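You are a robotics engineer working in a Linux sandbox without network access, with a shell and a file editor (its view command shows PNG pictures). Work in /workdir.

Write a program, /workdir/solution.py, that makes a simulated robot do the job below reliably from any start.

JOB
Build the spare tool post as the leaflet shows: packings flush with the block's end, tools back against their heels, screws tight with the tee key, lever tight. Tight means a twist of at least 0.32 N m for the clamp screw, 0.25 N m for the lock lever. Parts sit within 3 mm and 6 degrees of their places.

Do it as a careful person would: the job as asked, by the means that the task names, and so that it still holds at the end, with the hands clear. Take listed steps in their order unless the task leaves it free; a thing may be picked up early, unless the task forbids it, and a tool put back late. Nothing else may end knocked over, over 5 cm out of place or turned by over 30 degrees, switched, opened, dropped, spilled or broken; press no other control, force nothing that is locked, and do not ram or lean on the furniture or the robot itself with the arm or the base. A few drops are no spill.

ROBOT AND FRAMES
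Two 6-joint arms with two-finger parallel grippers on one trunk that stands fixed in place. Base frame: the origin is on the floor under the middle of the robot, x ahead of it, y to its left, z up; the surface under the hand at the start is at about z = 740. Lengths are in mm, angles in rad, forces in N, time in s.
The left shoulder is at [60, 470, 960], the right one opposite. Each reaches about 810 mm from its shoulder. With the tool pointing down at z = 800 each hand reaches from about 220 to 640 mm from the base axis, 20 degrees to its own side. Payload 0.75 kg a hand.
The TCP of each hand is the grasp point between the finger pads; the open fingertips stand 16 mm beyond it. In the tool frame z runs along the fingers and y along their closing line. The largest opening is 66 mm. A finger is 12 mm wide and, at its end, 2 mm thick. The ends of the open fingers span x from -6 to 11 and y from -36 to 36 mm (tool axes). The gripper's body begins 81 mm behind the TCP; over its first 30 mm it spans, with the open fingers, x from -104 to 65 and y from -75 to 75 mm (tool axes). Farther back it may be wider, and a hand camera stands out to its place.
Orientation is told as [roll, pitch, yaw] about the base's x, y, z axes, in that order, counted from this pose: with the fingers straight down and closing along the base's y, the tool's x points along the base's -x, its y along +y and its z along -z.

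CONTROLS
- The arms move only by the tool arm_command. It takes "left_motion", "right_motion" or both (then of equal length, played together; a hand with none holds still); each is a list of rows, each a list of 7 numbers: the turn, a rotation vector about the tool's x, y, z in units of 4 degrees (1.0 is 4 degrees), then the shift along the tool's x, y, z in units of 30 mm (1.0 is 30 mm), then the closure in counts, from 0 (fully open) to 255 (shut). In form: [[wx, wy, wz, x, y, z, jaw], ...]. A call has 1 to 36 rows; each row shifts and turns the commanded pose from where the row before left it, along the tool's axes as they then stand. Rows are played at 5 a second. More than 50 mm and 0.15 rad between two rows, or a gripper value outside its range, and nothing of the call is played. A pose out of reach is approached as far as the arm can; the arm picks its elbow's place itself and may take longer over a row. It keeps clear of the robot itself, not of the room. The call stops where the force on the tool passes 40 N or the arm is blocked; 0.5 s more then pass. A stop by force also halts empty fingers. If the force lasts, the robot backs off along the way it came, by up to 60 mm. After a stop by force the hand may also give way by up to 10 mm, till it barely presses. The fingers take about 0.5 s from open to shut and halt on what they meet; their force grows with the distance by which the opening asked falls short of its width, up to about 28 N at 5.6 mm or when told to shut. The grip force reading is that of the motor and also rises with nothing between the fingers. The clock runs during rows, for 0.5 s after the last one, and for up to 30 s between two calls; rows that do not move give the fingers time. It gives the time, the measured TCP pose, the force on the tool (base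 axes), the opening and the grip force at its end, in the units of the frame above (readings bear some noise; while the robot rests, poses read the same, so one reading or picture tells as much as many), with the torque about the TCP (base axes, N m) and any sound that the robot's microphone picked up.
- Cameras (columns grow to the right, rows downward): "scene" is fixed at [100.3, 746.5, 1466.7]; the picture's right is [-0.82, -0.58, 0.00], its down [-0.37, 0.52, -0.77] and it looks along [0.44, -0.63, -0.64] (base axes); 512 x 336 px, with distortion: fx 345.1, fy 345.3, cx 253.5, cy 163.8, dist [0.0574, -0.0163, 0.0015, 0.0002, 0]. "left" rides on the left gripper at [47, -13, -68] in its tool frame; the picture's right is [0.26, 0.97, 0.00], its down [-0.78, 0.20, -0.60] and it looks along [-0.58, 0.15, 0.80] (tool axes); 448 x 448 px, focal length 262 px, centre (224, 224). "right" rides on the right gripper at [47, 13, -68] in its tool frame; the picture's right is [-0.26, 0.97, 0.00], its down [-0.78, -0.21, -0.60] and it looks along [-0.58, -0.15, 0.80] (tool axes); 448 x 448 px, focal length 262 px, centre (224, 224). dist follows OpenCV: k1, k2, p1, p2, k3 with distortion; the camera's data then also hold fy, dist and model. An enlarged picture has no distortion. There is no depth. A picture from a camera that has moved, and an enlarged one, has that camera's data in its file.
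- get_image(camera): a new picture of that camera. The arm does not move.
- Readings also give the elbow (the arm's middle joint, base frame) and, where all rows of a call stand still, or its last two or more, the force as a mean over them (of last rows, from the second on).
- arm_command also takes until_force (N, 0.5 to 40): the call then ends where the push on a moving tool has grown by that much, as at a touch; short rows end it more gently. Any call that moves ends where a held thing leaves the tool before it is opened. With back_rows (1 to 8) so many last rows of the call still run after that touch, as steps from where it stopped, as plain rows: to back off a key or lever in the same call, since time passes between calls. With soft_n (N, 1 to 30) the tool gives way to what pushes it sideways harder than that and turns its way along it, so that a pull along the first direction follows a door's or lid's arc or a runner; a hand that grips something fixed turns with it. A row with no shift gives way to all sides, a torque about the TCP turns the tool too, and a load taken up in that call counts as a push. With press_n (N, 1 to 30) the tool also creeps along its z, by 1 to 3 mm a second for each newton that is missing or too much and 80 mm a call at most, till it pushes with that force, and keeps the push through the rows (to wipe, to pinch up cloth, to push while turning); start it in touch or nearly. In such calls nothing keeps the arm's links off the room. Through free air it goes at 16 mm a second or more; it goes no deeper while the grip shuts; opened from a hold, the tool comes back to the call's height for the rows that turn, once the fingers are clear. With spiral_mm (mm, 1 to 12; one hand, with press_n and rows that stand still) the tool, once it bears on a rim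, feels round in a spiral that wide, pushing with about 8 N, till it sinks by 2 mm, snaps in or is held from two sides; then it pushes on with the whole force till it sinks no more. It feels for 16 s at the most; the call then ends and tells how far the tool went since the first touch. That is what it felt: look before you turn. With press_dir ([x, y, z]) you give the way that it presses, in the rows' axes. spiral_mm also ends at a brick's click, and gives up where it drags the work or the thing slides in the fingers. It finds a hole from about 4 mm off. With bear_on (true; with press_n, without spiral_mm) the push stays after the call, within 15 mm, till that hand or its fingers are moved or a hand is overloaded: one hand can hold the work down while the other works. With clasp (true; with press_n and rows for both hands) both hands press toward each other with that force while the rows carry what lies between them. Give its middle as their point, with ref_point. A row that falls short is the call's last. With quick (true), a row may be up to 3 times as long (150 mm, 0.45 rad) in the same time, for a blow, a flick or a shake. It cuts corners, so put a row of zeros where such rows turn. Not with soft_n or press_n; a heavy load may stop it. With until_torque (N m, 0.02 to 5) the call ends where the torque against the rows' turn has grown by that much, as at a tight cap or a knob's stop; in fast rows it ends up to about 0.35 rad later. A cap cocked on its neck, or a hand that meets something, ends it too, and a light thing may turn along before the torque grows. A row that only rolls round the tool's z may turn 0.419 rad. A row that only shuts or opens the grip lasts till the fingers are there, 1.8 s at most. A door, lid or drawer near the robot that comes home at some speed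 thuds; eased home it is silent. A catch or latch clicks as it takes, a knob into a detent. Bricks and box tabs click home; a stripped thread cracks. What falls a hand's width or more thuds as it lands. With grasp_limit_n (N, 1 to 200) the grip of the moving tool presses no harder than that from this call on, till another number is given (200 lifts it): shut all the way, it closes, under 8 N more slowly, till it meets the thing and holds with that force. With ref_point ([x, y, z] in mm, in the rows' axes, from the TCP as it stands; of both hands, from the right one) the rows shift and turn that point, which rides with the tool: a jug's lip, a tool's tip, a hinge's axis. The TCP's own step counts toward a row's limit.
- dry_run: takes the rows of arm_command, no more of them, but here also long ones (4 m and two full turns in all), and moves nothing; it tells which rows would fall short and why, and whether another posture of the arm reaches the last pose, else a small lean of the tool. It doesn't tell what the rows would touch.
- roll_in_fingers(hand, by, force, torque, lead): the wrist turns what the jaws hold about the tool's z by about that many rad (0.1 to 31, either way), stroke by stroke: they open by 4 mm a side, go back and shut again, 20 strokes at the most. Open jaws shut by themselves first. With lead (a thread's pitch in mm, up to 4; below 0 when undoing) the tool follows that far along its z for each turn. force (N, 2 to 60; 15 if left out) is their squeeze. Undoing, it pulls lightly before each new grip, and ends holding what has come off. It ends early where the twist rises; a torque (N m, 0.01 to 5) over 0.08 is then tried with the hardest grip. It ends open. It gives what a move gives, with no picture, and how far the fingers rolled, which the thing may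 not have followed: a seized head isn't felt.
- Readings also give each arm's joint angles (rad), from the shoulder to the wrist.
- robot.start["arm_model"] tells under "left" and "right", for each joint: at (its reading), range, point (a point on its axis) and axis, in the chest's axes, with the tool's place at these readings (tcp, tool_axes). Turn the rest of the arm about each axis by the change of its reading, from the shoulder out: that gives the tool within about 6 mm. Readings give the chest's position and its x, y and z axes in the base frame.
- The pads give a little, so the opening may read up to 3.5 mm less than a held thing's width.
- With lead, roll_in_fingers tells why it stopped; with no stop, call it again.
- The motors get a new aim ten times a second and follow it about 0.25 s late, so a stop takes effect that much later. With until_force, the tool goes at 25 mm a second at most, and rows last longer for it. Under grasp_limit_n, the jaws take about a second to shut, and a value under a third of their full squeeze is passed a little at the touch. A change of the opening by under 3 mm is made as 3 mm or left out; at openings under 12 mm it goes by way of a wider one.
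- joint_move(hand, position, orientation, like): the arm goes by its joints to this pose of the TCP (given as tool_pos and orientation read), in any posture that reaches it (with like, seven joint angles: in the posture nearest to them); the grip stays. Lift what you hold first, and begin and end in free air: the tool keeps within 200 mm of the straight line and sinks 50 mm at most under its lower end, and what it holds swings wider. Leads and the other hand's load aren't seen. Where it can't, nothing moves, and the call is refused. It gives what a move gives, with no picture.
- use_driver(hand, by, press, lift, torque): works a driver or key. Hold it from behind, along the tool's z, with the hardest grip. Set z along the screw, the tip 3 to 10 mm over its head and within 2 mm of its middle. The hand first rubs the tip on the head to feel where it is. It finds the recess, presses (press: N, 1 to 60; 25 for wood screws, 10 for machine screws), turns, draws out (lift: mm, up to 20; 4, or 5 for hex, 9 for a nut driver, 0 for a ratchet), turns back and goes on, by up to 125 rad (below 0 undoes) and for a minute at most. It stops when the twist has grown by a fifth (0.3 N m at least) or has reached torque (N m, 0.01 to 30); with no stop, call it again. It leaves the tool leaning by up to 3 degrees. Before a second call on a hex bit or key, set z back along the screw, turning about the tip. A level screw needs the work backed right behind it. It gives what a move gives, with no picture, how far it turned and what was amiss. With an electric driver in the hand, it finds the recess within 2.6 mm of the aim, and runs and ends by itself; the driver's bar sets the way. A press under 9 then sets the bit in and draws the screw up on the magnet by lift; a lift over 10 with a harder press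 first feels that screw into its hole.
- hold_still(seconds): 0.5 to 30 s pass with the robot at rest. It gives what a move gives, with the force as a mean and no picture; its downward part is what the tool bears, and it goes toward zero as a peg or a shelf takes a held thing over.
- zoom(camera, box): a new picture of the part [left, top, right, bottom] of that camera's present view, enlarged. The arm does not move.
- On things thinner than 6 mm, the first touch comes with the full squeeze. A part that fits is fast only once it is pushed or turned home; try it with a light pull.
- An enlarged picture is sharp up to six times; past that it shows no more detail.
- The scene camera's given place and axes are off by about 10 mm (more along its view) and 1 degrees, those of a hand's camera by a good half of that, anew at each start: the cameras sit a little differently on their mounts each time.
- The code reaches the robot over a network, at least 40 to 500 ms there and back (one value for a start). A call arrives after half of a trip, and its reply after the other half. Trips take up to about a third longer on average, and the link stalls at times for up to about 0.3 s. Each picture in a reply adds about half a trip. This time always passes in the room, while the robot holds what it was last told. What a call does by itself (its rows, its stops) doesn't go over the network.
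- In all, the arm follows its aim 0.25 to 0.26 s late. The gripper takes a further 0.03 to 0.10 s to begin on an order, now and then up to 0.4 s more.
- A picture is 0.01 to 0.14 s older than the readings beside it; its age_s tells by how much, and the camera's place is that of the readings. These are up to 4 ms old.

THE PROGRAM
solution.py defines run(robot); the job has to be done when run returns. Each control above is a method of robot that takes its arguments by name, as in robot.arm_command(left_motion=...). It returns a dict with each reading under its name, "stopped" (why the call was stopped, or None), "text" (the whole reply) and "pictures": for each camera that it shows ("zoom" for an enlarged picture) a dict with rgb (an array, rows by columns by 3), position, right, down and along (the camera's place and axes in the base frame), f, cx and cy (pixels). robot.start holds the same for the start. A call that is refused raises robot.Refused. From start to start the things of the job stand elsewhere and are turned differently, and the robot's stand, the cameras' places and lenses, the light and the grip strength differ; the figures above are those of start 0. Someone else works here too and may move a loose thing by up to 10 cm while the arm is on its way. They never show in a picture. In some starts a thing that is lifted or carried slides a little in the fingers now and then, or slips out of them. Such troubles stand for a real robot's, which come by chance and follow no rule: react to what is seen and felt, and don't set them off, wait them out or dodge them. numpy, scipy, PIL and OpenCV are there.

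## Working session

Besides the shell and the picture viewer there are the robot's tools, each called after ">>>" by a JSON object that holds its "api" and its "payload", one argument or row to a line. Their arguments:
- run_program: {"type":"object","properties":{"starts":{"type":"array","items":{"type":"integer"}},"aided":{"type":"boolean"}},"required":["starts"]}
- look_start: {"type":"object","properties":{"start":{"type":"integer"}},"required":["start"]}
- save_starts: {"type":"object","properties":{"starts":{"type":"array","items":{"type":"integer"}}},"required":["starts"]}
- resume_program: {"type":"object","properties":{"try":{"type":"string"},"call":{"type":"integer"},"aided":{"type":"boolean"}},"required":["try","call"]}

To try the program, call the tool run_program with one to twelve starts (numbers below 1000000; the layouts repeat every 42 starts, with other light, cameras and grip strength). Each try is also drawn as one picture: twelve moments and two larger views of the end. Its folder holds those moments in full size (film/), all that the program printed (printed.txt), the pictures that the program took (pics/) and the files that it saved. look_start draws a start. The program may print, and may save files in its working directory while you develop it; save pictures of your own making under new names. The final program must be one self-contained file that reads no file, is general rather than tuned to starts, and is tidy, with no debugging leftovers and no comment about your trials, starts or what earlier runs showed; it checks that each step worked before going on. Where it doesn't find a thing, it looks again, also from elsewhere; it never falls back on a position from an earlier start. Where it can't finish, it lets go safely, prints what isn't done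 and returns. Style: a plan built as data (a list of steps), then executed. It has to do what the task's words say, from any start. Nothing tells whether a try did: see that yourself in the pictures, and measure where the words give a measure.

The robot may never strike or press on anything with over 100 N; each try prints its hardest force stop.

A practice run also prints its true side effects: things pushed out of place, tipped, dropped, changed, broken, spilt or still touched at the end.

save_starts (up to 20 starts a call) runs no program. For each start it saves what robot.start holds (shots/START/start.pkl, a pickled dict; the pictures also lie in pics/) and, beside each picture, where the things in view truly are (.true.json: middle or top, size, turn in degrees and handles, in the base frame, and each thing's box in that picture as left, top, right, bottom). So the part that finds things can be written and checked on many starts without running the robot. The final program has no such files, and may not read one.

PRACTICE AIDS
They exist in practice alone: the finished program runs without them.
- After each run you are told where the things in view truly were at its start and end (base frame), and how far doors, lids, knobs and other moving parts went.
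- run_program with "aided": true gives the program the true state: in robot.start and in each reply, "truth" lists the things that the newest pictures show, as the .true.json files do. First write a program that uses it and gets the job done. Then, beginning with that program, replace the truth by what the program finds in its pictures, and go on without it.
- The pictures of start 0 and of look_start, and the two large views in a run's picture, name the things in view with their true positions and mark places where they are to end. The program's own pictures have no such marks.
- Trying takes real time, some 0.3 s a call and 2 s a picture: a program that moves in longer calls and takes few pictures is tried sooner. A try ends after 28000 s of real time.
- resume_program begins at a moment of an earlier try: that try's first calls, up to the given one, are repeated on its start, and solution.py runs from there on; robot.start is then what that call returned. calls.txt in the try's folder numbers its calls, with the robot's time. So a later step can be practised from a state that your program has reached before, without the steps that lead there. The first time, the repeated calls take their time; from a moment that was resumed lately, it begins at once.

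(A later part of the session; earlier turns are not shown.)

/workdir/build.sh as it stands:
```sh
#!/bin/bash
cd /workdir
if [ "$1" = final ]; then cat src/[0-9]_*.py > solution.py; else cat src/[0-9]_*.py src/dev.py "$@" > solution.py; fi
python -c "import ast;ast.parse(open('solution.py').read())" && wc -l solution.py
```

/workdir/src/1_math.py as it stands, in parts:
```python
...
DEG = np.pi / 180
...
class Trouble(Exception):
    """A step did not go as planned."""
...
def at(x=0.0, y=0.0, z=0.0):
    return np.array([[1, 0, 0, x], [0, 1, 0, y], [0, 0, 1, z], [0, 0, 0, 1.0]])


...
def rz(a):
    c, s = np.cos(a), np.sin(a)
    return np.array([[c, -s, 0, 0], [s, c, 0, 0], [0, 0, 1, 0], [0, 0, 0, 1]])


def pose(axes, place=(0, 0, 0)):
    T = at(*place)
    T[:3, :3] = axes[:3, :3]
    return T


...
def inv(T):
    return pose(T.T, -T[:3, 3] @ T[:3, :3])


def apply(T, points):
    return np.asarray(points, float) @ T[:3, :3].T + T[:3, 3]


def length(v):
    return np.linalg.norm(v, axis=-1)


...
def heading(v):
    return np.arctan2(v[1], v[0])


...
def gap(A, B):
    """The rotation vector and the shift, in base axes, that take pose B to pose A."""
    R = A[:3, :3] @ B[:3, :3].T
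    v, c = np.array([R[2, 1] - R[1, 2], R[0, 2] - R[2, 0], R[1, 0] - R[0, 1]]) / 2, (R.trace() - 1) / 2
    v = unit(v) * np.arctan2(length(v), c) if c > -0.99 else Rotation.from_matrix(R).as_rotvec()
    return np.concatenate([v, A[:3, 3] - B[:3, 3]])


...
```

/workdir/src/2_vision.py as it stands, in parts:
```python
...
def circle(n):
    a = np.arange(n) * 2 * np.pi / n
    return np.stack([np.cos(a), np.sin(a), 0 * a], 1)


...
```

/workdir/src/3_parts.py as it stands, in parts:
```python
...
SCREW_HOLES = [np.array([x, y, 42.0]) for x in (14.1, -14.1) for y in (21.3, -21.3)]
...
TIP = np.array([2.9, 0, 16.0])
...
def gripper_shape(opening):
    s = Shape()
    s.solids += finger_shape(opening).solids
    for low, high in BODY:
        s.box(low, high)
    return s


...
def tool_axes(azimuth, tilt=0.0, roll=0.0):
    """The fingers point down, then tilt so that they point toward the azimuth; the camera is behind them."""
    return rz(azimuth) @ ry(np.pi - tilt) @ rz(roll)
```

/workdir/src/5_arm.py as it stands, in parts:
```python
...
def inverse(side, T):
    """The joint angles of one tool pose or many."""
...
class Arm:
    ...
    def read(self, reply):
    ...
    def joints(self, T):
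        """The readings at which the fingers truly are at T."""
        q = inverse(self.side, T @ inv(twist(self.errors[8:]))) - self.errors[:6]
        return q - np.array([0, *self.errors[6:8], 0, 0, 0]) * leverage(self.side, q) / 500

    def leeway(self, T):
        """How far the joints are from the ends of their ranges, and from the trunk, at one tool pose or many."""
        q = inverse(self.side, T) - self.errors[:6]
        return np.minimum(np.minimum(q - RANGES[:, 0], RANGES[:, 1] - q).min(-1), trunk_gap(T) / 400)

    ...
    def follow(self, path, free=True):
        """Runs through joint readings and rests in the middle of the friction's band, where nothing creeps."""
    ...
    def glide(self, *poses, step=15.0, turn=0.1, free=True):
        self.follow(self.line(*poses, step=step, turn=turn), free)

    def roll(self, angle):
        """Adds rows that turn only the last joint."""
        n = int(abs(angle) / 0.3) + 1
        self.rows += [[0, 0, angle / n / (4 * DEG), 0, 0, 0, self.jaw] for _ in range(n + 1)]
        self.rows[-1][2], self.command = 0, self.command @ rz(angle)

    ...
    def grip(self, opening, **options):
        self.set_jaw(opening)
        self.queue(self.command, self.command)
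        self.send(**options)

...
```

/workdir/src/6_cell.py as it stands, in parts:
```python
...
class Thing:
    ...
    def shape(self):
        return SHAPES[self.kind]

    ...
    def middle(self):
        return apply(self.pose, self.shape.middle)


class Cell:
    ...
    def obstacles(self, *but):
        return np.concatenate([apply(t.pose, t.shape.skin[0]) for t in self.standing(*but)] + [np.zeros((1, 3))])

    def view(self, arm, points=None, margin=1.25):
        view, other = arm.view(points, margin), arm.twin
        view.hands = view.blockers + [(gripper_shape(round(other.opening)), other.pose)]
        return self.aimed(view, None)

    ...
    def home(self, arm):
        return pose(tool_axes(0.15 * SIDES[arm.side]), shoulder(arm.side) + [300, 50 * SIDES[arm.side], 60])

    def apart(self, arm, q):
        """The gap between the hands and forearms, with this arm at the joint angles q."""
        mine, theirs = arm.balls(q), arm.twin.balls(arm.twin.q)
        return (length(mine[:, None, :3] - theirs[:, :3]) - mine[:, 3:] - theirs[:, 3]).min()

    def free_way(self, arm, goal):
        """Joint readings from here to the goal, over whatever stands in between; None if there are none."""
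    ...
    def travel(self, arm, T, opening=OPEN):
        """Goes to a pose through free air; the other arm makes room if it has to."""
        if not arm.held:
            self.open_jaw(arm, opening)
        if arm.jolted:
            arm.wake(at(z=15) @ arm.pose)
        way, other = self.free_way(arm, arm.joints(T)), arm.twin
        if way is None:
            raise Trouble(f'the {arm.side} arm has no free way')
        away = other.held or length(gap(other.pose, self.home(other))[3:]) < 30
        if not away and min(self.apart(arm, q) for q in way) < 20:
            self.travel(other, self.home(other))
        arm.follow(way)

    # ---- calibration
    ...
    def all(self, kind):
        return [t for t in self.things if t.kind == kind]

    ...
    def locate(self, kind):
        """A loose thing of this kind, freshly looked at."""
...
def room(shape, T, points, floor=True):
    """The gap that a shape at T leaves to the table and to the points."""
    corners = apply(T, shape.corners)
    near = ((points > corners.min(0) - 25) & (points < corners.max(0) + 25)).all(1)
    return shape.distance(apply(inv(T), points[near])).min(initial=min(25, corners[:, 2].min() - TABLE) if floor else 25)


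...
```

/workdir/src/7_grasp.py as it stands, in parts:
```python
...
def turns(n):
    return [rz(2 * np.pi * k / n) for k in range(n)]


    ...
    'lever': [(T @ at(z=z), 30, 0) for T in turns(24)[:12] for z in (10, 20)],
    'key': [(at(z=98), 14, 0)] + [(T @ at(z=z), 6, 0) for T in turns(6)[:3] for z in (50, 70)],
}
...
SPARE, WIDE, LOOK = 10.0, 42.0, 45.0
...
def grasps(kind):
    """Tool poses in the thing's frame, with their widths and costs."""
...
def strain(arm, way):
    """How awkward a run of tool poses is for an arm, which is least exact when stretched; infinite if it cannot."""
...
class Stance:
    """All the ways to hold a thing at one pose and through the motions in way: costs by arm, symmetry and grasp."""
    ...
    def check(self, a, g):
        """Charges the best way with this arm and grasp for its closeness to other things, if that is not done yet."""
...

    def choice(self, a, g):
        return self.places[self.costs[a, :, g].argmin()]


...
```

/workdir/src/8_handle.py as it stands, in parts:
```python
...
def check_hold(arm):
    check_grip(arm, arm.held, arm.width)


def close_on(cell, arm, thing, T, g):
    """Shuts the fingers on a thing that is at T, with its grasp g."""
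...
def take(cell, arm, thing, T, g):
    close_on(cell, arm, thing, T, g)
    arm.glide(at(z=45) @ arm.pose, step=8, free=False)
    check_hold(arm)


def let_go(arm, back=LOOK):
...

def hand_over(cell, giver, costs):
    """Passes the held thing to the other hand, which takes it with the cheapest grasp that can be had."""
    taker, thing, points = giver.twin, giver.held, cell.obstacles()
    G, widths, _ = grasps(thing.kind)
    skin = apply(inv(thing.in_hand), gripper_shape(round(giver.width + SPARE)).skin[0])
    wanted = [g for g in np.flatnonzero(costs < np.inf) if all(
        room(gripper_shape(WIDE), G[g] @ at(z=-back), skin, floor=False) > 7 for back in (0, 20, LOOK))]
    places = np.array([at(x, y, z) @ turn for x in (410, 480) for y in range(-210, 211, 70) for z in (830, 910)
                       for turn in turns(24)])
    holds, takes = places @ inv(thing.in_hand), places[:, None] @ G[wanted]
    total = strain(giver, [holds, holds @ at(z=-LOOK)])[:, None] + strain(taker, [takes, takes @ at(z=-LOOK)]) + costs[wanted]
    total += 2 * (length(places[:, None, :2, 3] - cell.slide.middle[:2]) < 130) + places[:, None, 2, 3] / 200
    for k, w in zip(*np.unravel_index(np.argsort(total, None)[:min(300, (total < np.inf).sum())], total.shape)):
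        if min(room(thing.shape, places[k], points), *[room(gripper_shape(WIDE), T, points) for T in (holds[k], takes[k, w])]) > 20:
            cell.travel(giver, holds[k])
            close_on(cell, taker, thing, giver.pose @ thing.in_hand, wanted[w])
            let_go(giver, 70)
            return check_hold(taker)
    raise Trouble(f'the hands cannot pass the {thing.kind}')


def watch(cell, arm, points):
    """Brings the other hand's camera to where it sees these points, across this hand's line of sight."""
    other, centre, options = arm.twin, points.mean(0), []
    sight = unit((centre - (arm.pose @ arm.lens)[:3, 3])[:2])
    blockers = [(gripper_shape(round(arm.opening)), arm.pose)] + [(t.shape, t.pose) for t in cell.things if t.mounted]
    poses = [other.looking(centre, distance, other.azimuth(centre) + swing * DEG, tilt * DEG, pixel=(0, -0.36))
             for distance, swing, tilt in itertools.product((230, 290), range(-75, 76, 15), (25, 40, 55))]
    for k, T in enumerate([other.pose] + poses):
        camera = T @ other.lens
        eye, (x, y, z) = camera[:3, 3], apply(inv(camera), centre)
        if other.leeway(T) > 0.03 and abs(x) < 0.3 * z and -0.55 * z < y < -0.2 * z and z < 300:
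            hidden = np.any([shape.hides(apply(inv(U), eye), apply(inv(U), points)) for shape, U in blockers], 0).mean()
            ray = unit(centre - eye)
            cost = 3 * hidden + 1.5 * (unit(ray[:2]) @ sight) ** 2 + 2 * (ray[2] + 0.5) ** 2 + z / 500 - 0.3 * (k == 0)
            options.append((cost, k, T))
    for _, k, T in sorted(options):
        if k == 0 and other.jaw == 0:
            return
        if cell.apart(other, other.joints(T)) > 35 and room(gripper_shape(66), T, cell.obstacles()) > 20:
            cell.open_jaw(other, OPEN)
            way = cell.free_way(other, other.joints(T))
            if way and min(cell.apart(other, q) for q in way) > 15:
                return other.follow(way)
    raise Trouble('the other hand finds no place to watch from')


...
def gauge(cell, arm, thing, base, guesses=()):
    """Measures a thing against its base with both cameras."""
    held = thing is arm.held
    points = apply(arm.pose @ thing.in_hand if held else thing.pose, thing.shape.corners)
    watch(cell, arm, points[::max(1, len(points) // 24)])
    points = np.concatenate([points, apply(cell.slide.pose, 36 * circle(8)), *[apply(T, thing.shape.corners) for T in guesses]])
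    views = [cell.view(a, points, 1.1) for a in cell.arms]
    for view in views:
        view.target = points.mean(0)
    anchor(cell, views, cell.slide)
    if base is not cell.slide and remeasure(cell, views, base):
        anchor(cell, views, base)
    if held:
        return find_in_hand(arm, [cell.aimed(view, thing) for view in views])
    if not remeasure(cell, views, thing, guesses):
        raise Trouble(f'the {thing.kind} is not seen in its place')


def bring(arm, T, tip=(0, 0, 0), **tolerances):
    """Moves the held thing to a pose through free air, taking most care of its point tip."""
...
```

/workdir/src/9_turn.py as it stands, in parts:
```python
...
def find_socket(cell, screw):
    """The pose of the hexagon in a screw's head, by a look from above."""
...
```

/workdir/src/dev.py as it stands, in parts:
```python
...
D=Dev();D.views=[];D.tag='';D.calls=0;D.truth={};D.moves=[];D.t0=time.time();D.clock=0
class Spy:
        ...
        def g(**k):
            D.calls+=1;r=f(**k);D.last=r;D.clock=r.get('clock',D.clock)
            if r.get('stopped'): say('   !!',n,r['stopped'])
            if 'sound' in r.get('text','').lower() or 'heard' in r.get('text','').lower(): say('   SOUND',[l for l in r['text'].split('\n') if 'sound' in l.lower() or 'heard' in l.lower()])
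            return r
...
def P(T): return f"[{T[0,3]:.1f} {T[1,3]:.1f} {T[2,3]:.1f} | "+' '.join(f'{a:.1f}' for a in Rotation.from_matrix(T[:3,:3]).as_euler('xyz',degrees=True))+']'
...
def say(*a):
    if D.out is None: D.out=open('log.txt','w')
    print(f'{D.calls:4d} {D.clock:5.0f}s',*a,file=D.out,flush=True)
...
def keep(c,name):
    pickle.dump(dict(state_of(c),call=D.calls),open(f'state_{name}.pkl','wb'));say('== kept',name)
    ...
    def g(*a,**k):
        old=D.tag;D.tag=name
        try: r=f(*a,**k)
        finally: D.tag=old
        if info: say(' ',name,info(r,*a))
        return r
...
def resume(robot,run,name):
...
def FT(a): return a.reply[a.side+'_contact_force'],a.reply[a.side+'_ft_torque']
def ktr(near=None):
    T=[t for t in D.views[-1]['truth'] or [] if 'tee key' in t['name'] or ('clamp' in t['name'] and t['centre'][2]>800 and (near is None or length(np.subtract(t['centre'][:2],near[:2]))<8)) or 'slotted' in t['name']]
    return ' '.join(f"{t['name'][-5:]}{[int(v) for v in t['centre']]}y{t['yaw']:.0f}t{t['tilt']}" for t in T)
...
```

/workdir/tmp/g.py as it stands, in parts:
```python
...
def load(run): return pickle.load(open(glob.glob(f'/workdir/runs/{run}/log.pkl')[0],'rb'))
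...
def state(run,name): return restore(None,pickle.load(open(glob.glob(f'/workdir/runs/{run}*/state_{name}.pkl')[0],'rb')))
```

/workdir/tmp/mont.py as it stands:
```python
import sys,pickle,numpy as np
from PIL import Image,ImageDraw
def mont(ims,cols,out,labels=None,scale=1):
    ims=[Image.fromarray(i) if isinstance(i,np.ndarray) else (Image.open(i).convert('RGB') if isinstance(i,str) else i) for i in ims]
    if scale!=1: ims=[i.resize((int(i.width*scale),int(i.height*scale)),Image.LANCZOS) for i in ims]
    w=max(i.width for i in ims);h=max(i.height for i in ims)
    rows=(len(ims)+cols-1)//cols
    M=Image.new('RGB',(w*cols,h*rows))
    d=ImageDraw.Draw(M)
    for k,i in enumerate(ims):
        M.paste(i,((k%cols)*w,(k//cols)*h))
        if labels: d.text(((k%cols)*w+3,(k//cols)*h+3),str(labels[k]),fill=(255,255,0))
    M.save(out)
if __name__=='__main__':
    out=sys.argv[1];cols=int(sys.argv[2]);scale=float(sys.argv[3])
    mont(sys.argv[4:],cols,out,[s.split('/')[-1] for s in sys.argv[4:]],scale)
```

View /workdir/tmp/m.png

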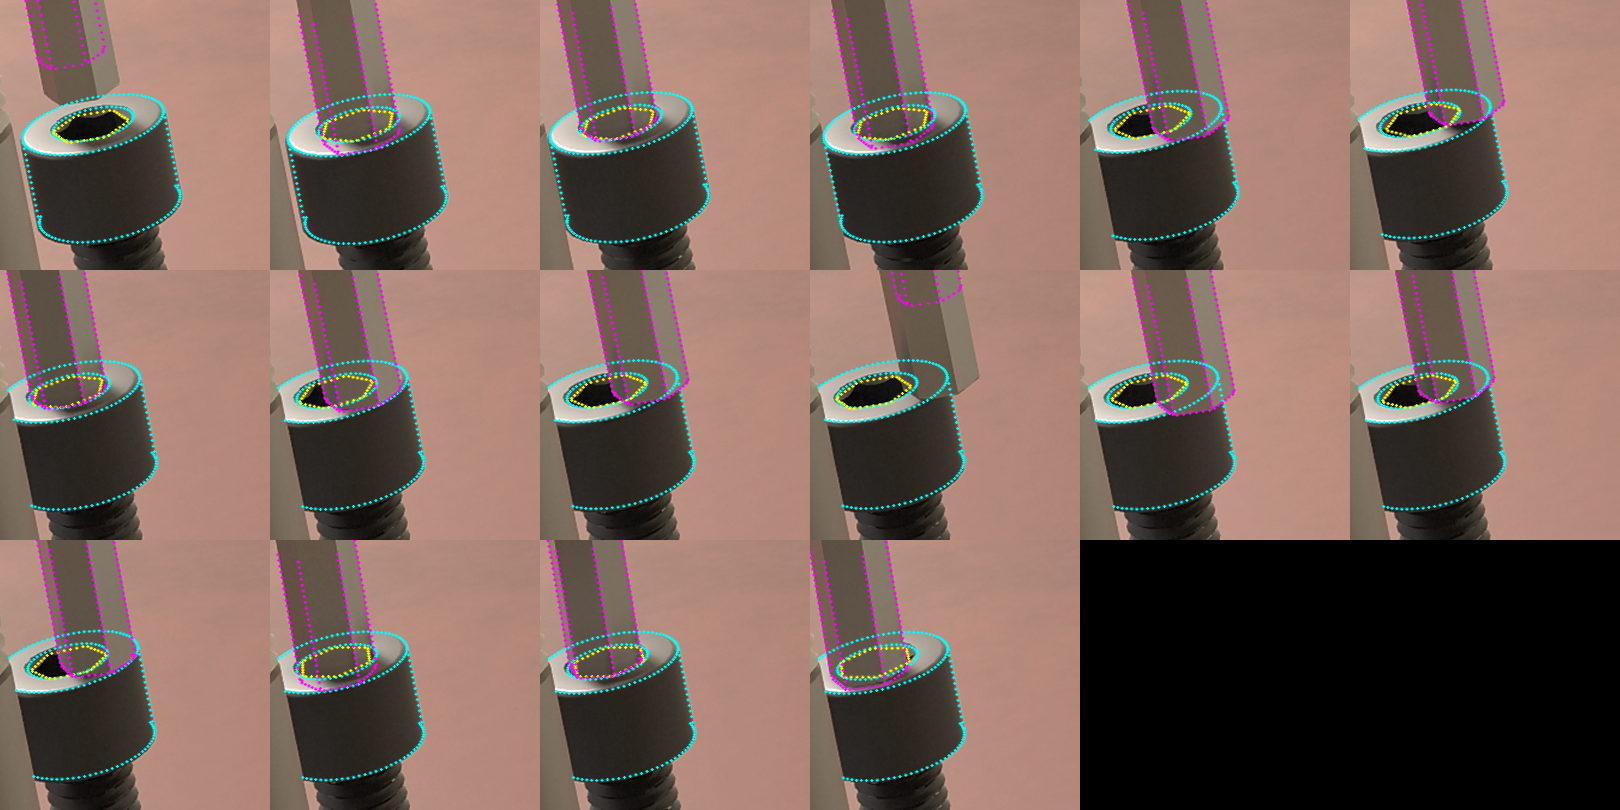

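```bash
cd /workdir && cat > tmp/r3.py <<'EOF'
exec(open('/workdir/tmp/g.py').read())
c=state('047','stands')
for a in c.arms: a.errors[:]=0
YAWS=np.arange(144)*5*DEG
def swing(arm,place,G):
    T=at(*place)@np.array(turns(72)*2)@G;q=inverse(arm.side,T)
    fine=(arm.leeway(T)>.02)&(q[:,2]>.75)&(abs(q-np.roll(q,1,0)).max(1)<.35)
    run=np.array(list(itertools.accumulate(fine,lambda n,f:(n+1)*f,initial=0)))[1:]
    return YAWS[run.argmax()]-(run.max()-1)*5*DEG,YAWS[run.argmax()]
GG,W,_=grasps('key');tilt=np.arccos(-GG[:,2,2])/DEG
idx=[g for g in range(len(GG)) if W[g]>10 and GG[g,0,2]>0 and tilt[g]<80];print([(round(tilt[g]),int(np.sign(GG[g,2,0]))) for g in idx])
for x,y in [(560,30),(510,-20),(510,-70),(560,-70),(560,-20),(510,130),(460,80),(460,30),(410,30),(410,-70),(410,130)]:
    for arm in c.arms:
        sp=[min(np.ptp(swing(arm,np.array([x,y,854])+h*[1,1,0],GG[g])) for h in SCREW_HOLES)/DEG for g in idx]
        print(x,y,arm.side[0],np.round(sp).astype(int))
EOF
python tmp/r3.py
```

```text
[(75, -1), (68, -1), (60, -1), (52, -1), (45, -1), (38, -1), (30, -1), (23, -1), (15, -1), (8, -1), (0, -1), (8, 1), (15, 1), (22, 1), (30, 1), (38, 1), (45, 1), (52, 1), (60, 1), (68, 1), (75, 1)]
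560 30 l [40 35 35 50 50  5  5  5  5  5  5  5  5  5  5  5 20 30 35 35 40]
560 30 r [25 20 20 10  5  5  5  5  5  5  5  5  5  5  5  5  0  5 20 20 25]
510 -20 l [40 35 35 50 50  5  5  5  5  5  5  5  5  5  5  5 20 30 30 35 40]
510 -20 r [50 45 40 50 80 60  5  5  5  5  5  5  5  0  0 25 35 45 45 45 50]
510 -70 l [25 20 20 20  5  5  5  5  5  5  5  5  5  5  5  5  5 10 20 20 25]
510 -70 r [ 60  55  50  55 115 105  80  25   5   5   5   5   5  10  30  45  50  55  50  55  60]
560 -70 l [10  5  5  5  5  5  5  5  5  5  5  5  5  5  5  5  5  5  5  5 10]
560 -70 r [50 45 40 50 80 55  5  5  5  5  5  5  5  5  5 20 35 45 40 45 50]
560 -20 l [25 25 20 30  5  5  5  5  5  5  5  5  5  5  5  5  5 15 25 25 25]
560 -20 r [40 30 30 45 35  5  5  5  5  5  5  5  5  5  5  5 15 25 30 30 40]
510 130 l [ 70  70  60  65 145 135 125 115  75   5   5   5  30  45  60  60  65  60  60  70  70]
510 130 r [0 5 5 5 5 5 5 5 5 5 5 5 5 5 5 5 5 5 5 5 0]
460 80 l [ 65  70  65  65  90 140 130 120  90   5   5   5  35  50  60  60  70  65  65  70  70]
460 80 r [35 30 25 45 25  5  5  5  5  5  5  5  5  5  5  5 10 25 25 30 35]
460 30 l [ 60  60  55  55 115 105  90  50   5   5   5   5   5  20  40  50  55  55  55  60  60]
460 30 r [50 40 40 50 80 55  5  5  5  5  5  5  5  0  5 20 35 40 40 40 50]
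410 30 l [ 70  65  65  65 145 135 130 115  75   5   5   5  30  45  60  65  65  65  65  65  70]
410 30 r [ 60  50  45  50 110  90  70   5   5   5   5   5   5   5  25  40  50  55  45  50  60]
410 -70 l [45 40 35 50 75 50  5  5  5  5  5  5  5  0  5 20 30 40 40 40 45]
410 -70 r [ 75  80  75  75  95 165 165 160 155 130   5  55  65  70  75  75  80  75  75  80  80]
410 130 l [ 85  90  90  90  95 210 215 230 260 330 330 330 115 105  95 100  95  85  90  90  85]
410 130 r [30 25 25 40  5  5  5  5  5  5  5  5  5  5  5  5  5 15 25 25 30]
```

```bash
cd /workdir && cat > tmp/r4.py <<'EOF'
import json,glob
for k in range(20):
    d={}
    for f in glob.glob(f'/workdir/shots/{k}/pics/*.true.json'):
        for t in json.load(open(f))['things']: d[t['name']]=t
    print(k,[(n[:12],d[n]['centre'][:2],d[n]['yaw']) for n in ('tool post leaflet','screw block','packing rest','key block') if n in d], [n for n in d if 'key' in n])
EOF
python tmp/r4.py
```

```text
0 [('screw block', [450.0, -280.0], -90.0)] []
1 [('packing rest', [400.0, 310.0], -90.0)] []
2 [('screw block', [350.0, -230.0], -90.0)] []
3 [('screw block', [400.0, -180.0], -90.0), ('packing rest', [454.0, 506.0], -89.0)] []
4 [('screw block', [400.0, -180.0], -90.0)] []
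5 [('screw block', [400.0, -330.0], -90.0)] []
6 [('packing rest', [484.0, 311.0], -93.0)] []
7 [('screw block', [400.0, -380.0], -90.0)] []
8 [('screw block', [350.0, -230.0], -90.0)] []
9 [('screw block', [400.0, -380.0], -90.0), ('packing rest', [400.0, 260.0], -90.0)] []
10 [('screw block', [350.0, -280.0], -90.0)] ['red tee key']
11 [('screw block', [300.0, -280.0], -90.0)] []
12 [('screw block', [450.0, -280.0], -90.0)] ['red tee key']
13 [('screw block', [400.0, -330.0], -90.0)] []
14 [('screw block', [400.0, -230.0], -90.0)] []
15 [('tool post le', [656.0, 27.0], -89.0), ('screw block', [326.0, -337.0], -97.0), ('packing rest', [300.0, 360.0], -90.0)] []
16 [('screw block', [325.0, -214.0], -84.0)] []
17 [('screw block', [350.0, -280.0], -90.0), ('packing rest', [350.0, 360.0], -90.0)] []
18 [('screw block', [400.0, -330.0], -90.0), ('packing rest', [415.0, 323.0], -111.0)] []
19 [('screw block', [400.0, -380.0], -90.0)] []
```

```bash
cd /workdir && cat > tmp/r3.py <<'EOF'
exec(open('/workdir/tmp/g.py').read())
c=state('047','stands')
for a in c.arms: a.errors[:]=0
TT=np.array(turns(72)*2);YAWS=np.arange(144)*5*DEG
def swing(arm,place,G):
    T=at(*place)@TT@G;q=inverse(arm.side,T)
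    fine=(arm.leeway(T)>.02)&(abs(q-np.roll(q,1,0)).max(1)<.5)
    run=np.array(list(itertools.accumulate(fine,lambda n,f:(n+1)*f,initial=0)))[1:]
    return YAWS[run.argmax()]-(run.max()-1)*5*DEG,YAWS[run.argmax()]
for x,y in [(560,30),(510,-20),(560,-70),(560,-20),(560,80),(510,30),(510,-70),(460,30)]:
    for arm in c.arms:
        print(x,y,arm.side[0],*[np.round([min(np.ptp(swing(arm,np.array([x,y,854])+h*[1,1,0],at(-o,0,98)@tool_axes(0,t*DEG)@at(z=7)@at(*-TIP))) for h in SCREW_HOLES)/DEG for t in (37.5,45,48.75,52.5,60)]).astype(int) for o in (0,10,20)])
EOF
python tmp/r3.py
```

```text
560 30 l [15 60 70 75 35] [40 65 75 85 35] [55 75 80 85 35]
560 30 r [ 5  5  5 30 30] [ 5  5 30 40 30] [ 5 20 40 50 35]
510 -20 l [15 55 70 75 35] [35 65 75 85 40] [55 75 85 85 35]
510 -20 r [70 90 95 65 45] [ 80  90 100  60  45] [ 85 100 100  60  45]
560 -70 l [5 5 5 5 5] [ 5  5  5  5 25] [ 5  5  5  5 35]
560 -70 r [ 65  90  90 100  45] [ 75  90 100  60  45] [ 80  95 100  60  45]
560 -20 l [ 5  5 20 40 35] [ 5 20 40 50 35] [ 5 40 50 60 30]
560 -20 r [ 5 55 65 75 35] [25 65 65 75 35] [45 65 75 85 30]
560 80 l [ 75  90 100  60  45] [ 80  95 100  60  45] [ 85 100 105  55  45]
560 80 r [5 0 5 5 5] [ 5  5  5  5 10] [ 5  5  0  5 30]
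510 30 l [ 80 100 100  65  45] [ 90 100 100  65  45] [ 90 100 110  55  45]
510 30 r [ 5 50 65 70 35] [25 60 70 75 35] [45 65 75 80 35]
510 -70 l [ 5  5 10 35 35] [ 5  5 30 50 30] [ 5 30 45 55 35]
510 -70 r [105 115 125  65  55] [115 120 125  60  55] [115 125 125  55  55]
460 30 l [115 125 125  60  55] [115 125 125  60  55] [120 125  80  60  55]
460 30 r [65 85 95 65 40] [75 90 95 60 40] [ 80  95 100  60  45]
```

```bash
cd /workdir && python - <<'EOF'
import re
p='src/8_handle.py';s=open(p).read()
a=s.index('def hand_over');b=s.index('def watch')
s=s[:a]+'''def meetings(cell, thing, giver, hold, width, costs):
    """Ways to pass a thing that the giver holds with this grasp, the best first: its pose and the taker's grasp."""
    (G, _, _), points = grasps(thing.kind), cell.obstacles()
    skin = apply(hold, gripper_shape(round(width + SPARE)).skin[0])
    wanted = [g for g in np.flatnonzero(costs < np.inf) if all(
        room(gripper_shape(WIDE), G[g] @ at(z=-back), skin, floor=False) > 7 for back in (0, 20, LOOK))]
    places = np.array([at(x, y, z) @ turn for x in (410, 480) for y in range(-210, 211, 70) for z in (830, 910)
                       for turn in turns(24)])
    ease = strain(giver, [places @ hold, places @ hold @ at(z=-LOOK)])
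    ease += 2 * (length(places[:, :2, 3] - cell.slide.middle[:2]) < 130) + places[:, 2, 3] / 200
    places, ease = places[ease < np.inf], ease[ease < np.inf]
    totals = {g: ease + costs[g] + strain(giver.twin, [places @ G[g], places @ G[g] @ at(z=-LOOK)]) for g in wanted}
    for g in sorted(totals, key=lambda g: totals[g].min()):
        for T in places[totals[g].argsort()[:min(30, (totals[g] < np.inf).sum())]]:
            if min(room(thing.shape, T, points), *[room(gripper_shape(WIDE), T @ H, points) for H in (hold, G[g])]) > 20:
                yield T @ hold, g
                break


def hand_over(cell, giver, costs, then=None):
    """Passes the held thing to the other hand, with the cheapest grasp from which it can then be passed back."""
    taker, thing = giver.twin, giver.held
    G, widths, _ = grasps(thing.kind)
    for T, g in meetings(cell, thing, giver, inv(thing.in_hand), giver.width, costs):
        if then is None or any(meetings(cell, thing, taker, G[g], widths[g], then)):
            cell.travel(giver, T)
            close_on(cell, taker, thing, giver.pose @ thing.in_hand, g)
            let_go(giver, 70)
            check_hold(taker)
            return taker
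    raise Trouble(f'the hands cannot pass the {thing.kind}')


def regrip(cell, arm, costs):
    """Passes the held thing from hand to hand until the best arm has it, by costs for each arm and grasp."""
    a = costs.min(1).argmin()
    if arm is cell.arms[a]:
        arm = hand_over(cell, arm, np.zeros(costs.shape[1]), costs[a])
    return hand_over(cell, arm, costs[a])


'''+s[b:]
s=s.replace('''    points = apply(arm.pose @ thing.in_hand if held else thing.pose, thing.shape.corners)
    watch(cell, arm, points[::max(1, len(points) // 24)])
''','''    skin = thing.shape.skin[0]
    points = apply(arm.pose @ thing.in_hand if held else thing.pose, skin[length(skin) < 70])
    watch(cell, arm, points[::len(points) // 24])
''')
open(p,'w').write(s)
p='src/7_grasp.py';s=open(p).read()
s=s.replace("for z in (50, 70)],","for z in (20, 50)],")
s=s.replace('''    def choice(self, a, g):''','''    def best(self, extra):
        """The arm and grasp that are cheapest with these extra costs; None if nothing will do."""
        while (total := self.costs.min(1) + extra).min() < np.inf:
            a, g = np.unravel_index(total.argmin(), total.shape)
            if self.check(a, g):
                return a, g

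    def choice(self, a, g):''')
open(p,'w').write(s)
p='src/9_turn.py';s=open(p).read()
s+='''

def swing(arm, place, G):
    """The widest range of yaws through which an arm can turn the upright key with the grasp G."""
    T = at(*place) @ np.array(turns(72) * 2) @ G
    q = inverse(arm.side, T)
    fine = (arm.leeway(T) > 0.02) & (abs(q - np.roll(q, 1, 0)).max(1) < 0.5)
    runs = np.array(list(itertools.accumulate(fine, lambda n, f: (n + 1) * f, initial=0)))
    return (runs.argmax() - np.array([runs.max(), 1])) * 5 * DEG


def take_key(cell, heads):
    """Gets the key into a hand by its bar, so that it can be turned far over each of these heads."""
    key, (G, widths, _) = cell.locate('key'), grasps('key')
    costs = np.full((2, len(G)), np.inf)
    for (a, arm), g in itertools.product(enumerate(cell.arms), np.flatnonzero(widths > 10)):
        span = min(np.ptp(swing(arm, head, G[g])) for head in heads)
        costs[a, g] = 20 / min(span, 2.0) if span > 0.8 else np.inf
    costs[costs > costs.min() + 1] = np.inf
    start = Stance(cell, key, key.pose)
    if not (way := start.best(np.minimum(costs - costs.min(), np.where(widths < 10, 10, np.inf)))):
        raise Trouble('no hand can take the key')
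    a, g = way
    say('   key', a, g, np.argwhere(costs < np.inf).tolist(), 20 / costs.min() / DEG)
    take(cell, cell.arms[a], key, start.choice(a, g), g)
    cell.key_home = cell.key_home if cell.key_home is not None else key.pose
    return cell.arms[a] if costs[a, g] < np.inf else regrip(cell, cell.arms[a], costs)


SEARCH = np.concatenate([[0 * X], circle(6), 2 * circle(12)[1::2], 2 * circle(6), 3 * circle(12)])


def sink(arm, aim, spacing):
    """Lowers the key's tip into a hole at aim(), trying all round till it sinks."""
    for offset in spacing * SEARCH:
        T = at(*offset) @ aim()
        bring(arm, at(z=2.5) @ T, sideways=0.4)
        h = gap(arm.pose @ arm.held.in_hand, T)[3:]
        arm.glide(at(z=-6) @ T @ inv(arm.held.in_hand), step=1.5, free=False)
        say('   peck', offset, h, G(arm.pose @ arm.held.in_hand, T))
        if (arm.pose @ arm.held.in_hand)[2, 3] < T[2, 3] - 2.3:
            return T
        arm.glide(at(z=8) @ T @ inv(arm.held.in_hand), step=3, free=False)
    raise Trouble('the key does not go in')
'''
open(p,'w').write(s)
EOF
cat > exp/x16.py <<'EOF'
def experiment(robot):
    c=resume(robot,'048_start0','down1');c.key_home=None
    for a in c.arms: a.grip(a.opening,grasp_limit_n=200)
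    block=c.all('block')[0];screws=[t for t in c.all('screw') if t.mounted]
    S=[find_socket(c,s) for s in screws];S=[inv(block.pose)@T for T in S];say([P(T) for T in S],ktr())
    heads=[apply(block.pose,h+15*Z) for h in SCREW_HOLES]
    arm=take_key(c,heads);key=arm.held;c.S=S
    keep(c,'key')
    place=at(*SCREW_HOLES[0]+15.5*Z);lo,hi=swing(arm,apply(block.pose,place[:3,3]),inv(key.in_hand))
    yaw=heading((block.pose@S[0])[:3,0]);start=hi-(hi-yaw)%(60*DEG);say(lo/DEG,hi/DEG,start/DEG)
    place=place@rz(start-heading(block.pose[:3,0]))
    c.travel(arm,at(z=12)@block.pose@place@inv(key.in_hand))
    def aim():
        gauge(c,arm,key,block);say('   ',G(key.pose,block.pose@place),ktr(key.pose[:3,3]));return block.pose@place
    T=sink(arm,aim,1.2);c.T=T;c.lo=lo
    keep(c,'in')
    tip=T[:3,3];D.tag='turn'
    def look(n):
        c.view(arm.twin,tip+50*Z+75*np.r_[np.eye(3),-np.eye(3)],1.0);say(n,G(arm.pose@key.in_hand,T),ktr(tip),*FT(arm),arm.opening)
    look(0)
    for a in range(4,int((start-lo)/DEG),4):
        arm.glide(at(z=-7)@T@rz(-a*DEG)@inv(key.in_hand),free=False);look(a)
        if arm.opening>17: break
EOF
./build.sh exp/x16.py
```

```text
1946 solution.py
```

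>>> {"api": "resume_program", "payload": {
  "try": "048_start0",
  "call": 952,
  "aided": true
}}

```text
start 0: the program ran to its end; ended at 2289 s after 11 calls; force stops 0; side effects: none; picture: runs/049_start0/film.png
truly, at the start (base frame, mm): bronze pivot sleeve middle [442.0, 23.0, 764.0], turned 88.0 degrees; seating ring middle [723.0, 318.0, 744.0], turned 32.0 degrees; slotted tool block middle [529.0, 233.0, 761.0], turned 90.0 degrees; heeled packing middle [431.0, 447.0, 748.0], turned -113.0 degrees; green lathe tool middle [679.0, 426.0, 746.0], turned -100.0 degrees; heeled packing middle [402.0, 303.0, 748.0], turned 177.0 degrees; green lathe tool middle [540.0, 388.0, 746.0], turned -107.0 degrees; tall post collar middle [542.0, -382.0, 754.0], turned 34.0 degrees; brass thrust washer middle [659.0, -107.0, 762.0], turned -126.0 degrees; clamp screw middle [412.0, -49.0, 745.0], turned -64.0 degrees; clamp screw middle [546.0, -171.0, 745.0], turned -115.0 degrees; clamp screw middle [367.0, -268.0, 745.0], turned 87.0 degrees; clamp screw middle [370.0, -354.0, 745.0], turned 96.0 degrees; lock lever middle [650.0, -264.0, 751.0], turned -16.0 degrees; screw block middle [450.0, -280.0, 751.0], turned -90.0 degrees; washer peg middle [659.0, -107.0, 752.0], turned -126.0 degrees
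truly, at the end (base frame, mm): bronze pivot sleeve middle [560.0, 30.0, 818.0], turned 124.0 degrees; seating ring middle [560.0, 30.0, 798.0], turned -91.0 degrees; slotted tool block middle [560.0, 30.0, 823.0], turned 90.0 degrees; heeled packing middle [574.0, 9.0, 820.0], turned 91.0 degrees; green lathe tool middle [558.0, 9.0, 823.0], turned 90.0 degrees; heeled packing middle [548.0, 51.0, 820.0], turned -91.0 degrees; green lathe tool middle [565.0, 51.0, 823.0], turned -90.0 degrees; brass thrust washer middle [659.0, -107.0, 762.0], turned -126.0 degrees; clamp screw middle [574.0, 9.0, 844.0], turned -59.0 degrees; clamp screw middle [575.0, 51.0, 844.0], turned 132.0 degrees; lock lever middle [650.0, -264.0, 751.0], turned -16.0 degrees; red tee key middle [690.0, -361.0, 799.0], turned -66.0 degrees; key block middle [690.0, -361.0, 757.0], turned -66.0 degrees; washer peg middle [659.0, -107.0, 752.0], turned -126.0 degrees; screw block middle [450.0, -280.0, 751.0], turned -90.0 degrees; tool post leaflet middle [870.0, -11.0, 873.0], turned -92.0 degrees
```

```bash
cd /workdir && sed -i 's/cut -c1-[0-9]*/cut -c1-300/' L; ./L 049
```

```text
/workdir/runs/049_start0
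 959 2278s ['[14.3 20.5 56.8 | 0.2 0.0 41.0]', '[13.1 -20.0 58.7 | 0.2 0.1 30.2]'] block[560, 30, 823]y90t0 screw[574, 9, 844]y-59t0 screw[575, 51, 844]y132t0 e key[690, -361, 799]y-66t0
 963 2288s inspect key True [688.3 -359.2 744.8 | 0.8 -0.3 -65.5] (rot [-0.29 -1.04 -0.6 ] mm [ 2.87 -0.92 -0.64])
 963 2288s key 1 158 [[0, 6], [0, 33]] 80.00000000000001
 963 2288s Traceback (most recent call last):
 File "solution.py", line 1870, in run
 try: experiment(robot)
 File "solution.py", line 1930, in experiment
 arm=take_key(c,heads);key=arm.held;c.S=S
 File "solution.py", line 1802, in take_key
 take(cell, cell.arms[a], key, start.choice(a, g), g)
 File "solution.py", line 1885, in g
 try: r=f(*a,**k)
 File "solution.py", line 1350, in take
 close_on(cell, arm, thing, T, g)
 File "solution.py", line 1333, in close_on
 cell.travel(arm, T @ G @ at(z=-LOOK), max(WIDE, width + SPARE))
 File "solution.py", line 1020, in travel
 raise Trouble(f'the {arm.side} arm has no free way')
<run_path>.Trouble: the right arm has no free way

 963 2288s real 422 cpu 5
```

```bash
cd /workdir && python - <<'EOF'
p='src/6_cell.py';s=open(p).read()
s=s.replace('''        way, other = self.free_way(arm, arm.joints(T)), arm.twin
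        if way is None:
            raise Trouble(f'the {arm.side} arm has no free way')
        away = other.held or length(gap(other.pose, self.home(other))[3:]) < 30
        if not away and min(self.apart(arm, q) for q in way) < 20:
            self.travel(other, self.home(other))
        arm.follow(way)
''','''        for back in (0, 30, 60):
            if way := self.free_way(arm, arm.joints(T @ at(z=-back))):
                way += [arm.joints(T @ at(z=-b)) for b in range(back - 15, -1, -15)]
                self.make_room(arm, way)
                return arm.follow(way)
        raise Trouble(f'the {arm.side} arm has no free way')

    def make_room(self, arm, way):
        other = arm.twin
        away = other.held or length(gap(other.pose, self.home(other))[3:]) < 30
        if not away and min(self.apart(arm, q) for q in way) < 20:
            self.travel(other, self.home(other))
''')
open(p,'w').write(s)
EOF
./build.sh exp/x16.py
```

```text
1951 solution.py
```

>>> {"api": "resume_program", "payload": {
  "try": "048_start0",
  "call": 952,
  "aided": true
}}

```text
start 0: the program ran to its end; ended at 2423 s after 73 calls; force stops 0; side effects: tp key is still touched; picture: runs/050_start0/film.png
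truly, at the start (base frame, mm): bronze pivot sleeve middle [442.0, 23.0, 764.0], turned 88.0 degrees; seating ring middle [723.0, 318.0, 744.0], turned 32.0 degrees; slotted tool block middle [529.0, 233.0, 761.0], turned 90.0 degrees; heeled packing middle [431.0, 447.0, 748.0], turned -113.0 degrees; green lathe tool middle [679.0, 426.0, 746.0], turned -100.0 degrees; heeled packing middle [402.0, 303.0, 748.0], turned 177.0 degrees; green lathe tool middle [540.0, 388.0, 746.0], turned -107.0 degrees; tall post collar middle [542.0, -382.0, 754.0], turned 34.0 degrees; brass thrust washer middle [659.0, -107.0, 762.0], turned -126.0 degrees; clamp screw middle [412.0, -49.0, 745.0], turned -64.0 degrees; clamp screw middle [546.0, -171.0, 745.0], turned -115.0 degrees; clamp screw middle [367.0, -268.0, 745.0], turned 87.0 degrees; clamp screw middle [370.0, -354.0, 745.0], turned 96.0 degrees; lock lever middle [650.0, -264.0, 751.0], turned -16.0 degrees; screw block middle [450.0, -280.0, 751.0], turned -90.0 degrees; washer peg middle [659.0, -107.0, 752.0], turned -126.0 degrees
truly, at the end (base frame, mm): bronze pivot sleeve middle [560.0, 29.0, 818.0], turned 120.0 degrees; seating ring middle [560.0, 30.0, 798.0], turned -92.0 degrees; slotted tool block middle [560.0, 29.0, 823.0], turned 84.0 degrees; heeled packing middle [572.0, 7.0, 821.0], turned 85.0 degrees; green lathe tool middle [556.0, 8.0, 824.0], turned 85.0 degrees; heeled packing middle [550.0, 51.0, 821.0], turned -96.0 degrees; green lathe tool middle [567.0, 49.0, 823.0], turned -96.0 degrees; tall post collar middle [542.0, -382.0, 754.0], turned 34.0 degrees; brass thrust washer middle [659.0, -107.0, 762.0], turned -126.0 degrees; clamp screw middle [572.0, 7.0, 845.0], turned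 -64.0 degrees; clamp screw middle [576.0, 49.0, 844.0], turned 102.0 degrees; clamp screw middle [370.0, -354.0, 745.0], turned 96.0 degrees; lock lever middle [650.0, -264.0, 751.0], turned -16.0 degrees; red tee key middle [576.0, 50.0, 908.0], turned 123.0 degrees; washer peg middle [659.0, -107.0, 752.0], turned -126.0 degrees; tool post leaflet middle [870.0, -11.0, 873.0], turned -92.0 degrees
```

```bash
cd /workdir && ./L 050
```

```text
/workdir/runs/050_start0
 959 2278s ['[13.8 20.8 57.2 | 0.0 0.1 40.5]', '[12.8 -20.0 58.8 | 0.0 0.1 29.7]'] block[560, 30, 823]y90t0 screw[574, 9, 844]y-59t0 screw[575, 51, 844]y132t0 e key[690, -361, 799]y-66t0
 963 2288s inspect key True [688.5 -359.1 744.5 | 0.5 -0.2 -65.5] (rot [-0.38 -0.66 -0.58] mm [ 3.03 -0.84 -0.97])
 963 2288s key 1 171 [[0, 6], [0, 33]] 80.00000000000001
 974 2318s take key right moved (rot [-0.04 0.05 1.4 ] mm [-3.45 0.98 -1.09]) opening 4.8 of 6 tilt 68 score 0.67
 986 2357s == kept key
 986 2357s 270.0 370.0 340.21663189224546
 991 2375s (rot [-0.01 0.19 -0.08] mm [-1.19 -1.15 12.93]) block[560, 30, 823]y90t0 screw[575, 51, 844]y132t0 e key[574, 51, 926]y160t0
 998 2391s peck [0. 0. 0.] [-0.29 1.74 2.54] (rot [-0.21 0.01 -0.19] mm [-0.2 -1.42 -5.29])
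 998 2391s == kept in
 999 2391s 0 (rot [-0.21 0.01 -0.19] mm [-0.2 -1.42 -5.29]) block[560, 30, 823]y89t0 screw[575, 51, 844]y132t0 e key[575, 51, 908]y160t0 [-2.2, 2.2, -2.4] [-0.12, -0.17, -0.06] 12.9
1001 2393s 4 (rot [-0.1 -0.2 -4.18] mm [-0.13 -1.49 -5.23]) block[560, 30, 823]y89t0 screw[575, 51, 844]y132t0 e key[575, 51, 907]y156t0 [-2.6, 2.2, -2.1] [-0.21, -0.21, -0.09] 12.9
1003 2396s 8 (rot [-0.26 -0.31 -8.16] mm [ 0.43 -2.3 -5.15]) block[560, 30, 823]y88t0 screw[575, 50, 844]y130t0 e key[575, 50, 908]y152t0 [2.5, -2.4, -1.6] [0.09, -0.06, 0.2] 12.9
1005 2398s 12 (rot [ -0.36 -0.33 -12.12] mm [ 0.14 -2.52 -4.74]) block[560, 29, 823]y86t0 screw[575, 49, 844]y127t0 e key[575, 50, 908]y148t1 [2.3, -1.9, -2.4] [-0.12, -0.27, 0.11] 12.9
1007 2400s 16 (rot [ -0.49 -0.42 -15.68] mm [ 0.35 -2.42 -4.94]) block[560, 29, 823]y86t0 screw[575, 49, 844]y123t0 e key[575, 50, 908]y145t1 [3.2, -2.6, -2.1] [-0.19, -0.04, 0.14] 12.9
1009 2403s 20 (rot [ -0.5 -0.25 -20.04] mm [-0.06 -2.56 -5.09]) block[560, 29, 823]y85t0 screw[575, 49, 844]y120t0 e key[575, 50, 908]y141t1 [2.6, -2.6, -1.0] [0.09, 0.0, 0.28] 12.9
1011 2405s 24 (rot [ -0.62 0.03 -24.1 ] mm [-0.37 -2.9 -4.94]) block[560, 29, 823]y85t0 screw[575, 49, 844]y117t0 e key[575, 50, 908]y138t1 [7.7, -5.3, 0.1] [0.17, 0.01, 0.3] 13.1
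1013 2407s 28 (rot [ -0.74 -0.11 -27.8 ] mm [-0.73 -2.88 -4.75]) block[560, 29, 823]y85t0 screw[575, 49, 844]y114t0 e key[575, 50, 908]y135t1 [4.4, -3.3, -0.4] [0.17, 0.15, 0.29] 13.1
1015 2410s 32 (rot [ -0.93 -0.06 -31.45] mm [-1.09 -3.26 -4.59]) block[560, 29, 823]y85t1 screw[575, 49, 845]y111t1 e key[575, 50, 908]y132t1 [1.9, -2.9, -3.9] [0.04, -0.17, 0.58] 13.5
1017 2412s 36 (rot [ -0.85 0.01 -35.69] mm [-1.18 -2.69 -4.63]) block[560, 29, 823]y85t1 screw[575, 49, 845]y109t1 e key[575, 50, 908]y130t1 [-0.4, -0.3, -2.6] [-0.04, 0.19, 0.4] 13.7
1019 2415s 40 (rot [ -1.24 0.27 -39.45] mm [-1.03 -3.55 -4.75]) block[560, 29, 823]y85t1 e key[575, 49, 908]y126t1 [-0.5, -0.9, -0.2] [-0.12, -0.01, 0.57] 13.9
1021 2417s 44 (rot [ -1.22 0.33 -43.18] mm [-0.93 -3.33 -4.85]) block[560, 29, 823]y85t1 e key[575, 49, 908]y124t1 [1.1, -2.1, 0.0] [-0.07, 0.2, 0.56] 14.2
1023 2420s 48 (rot [ -1.43 0.48 -46.69] mm [-0.86 -3.41 -4.65]) block[560, 29, 823]y84t1 e key[576, 50, 908]y123t1 [-1.1, -2.3, -3.8] [0.22, -0.1, 1.35] 16.1
1025 2422s 52 (rot [ -1.7 0.9 -50.35] mm [-1.82 -3.05 -4.59]) block[560, 29, 823]y84t1 e key[576, 50, 908]y123t1 [-2.9, -0.4, -1.6] [0.3, 0.01, 1.47] 18.6
1025 2422s real 126 cpu 8
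```

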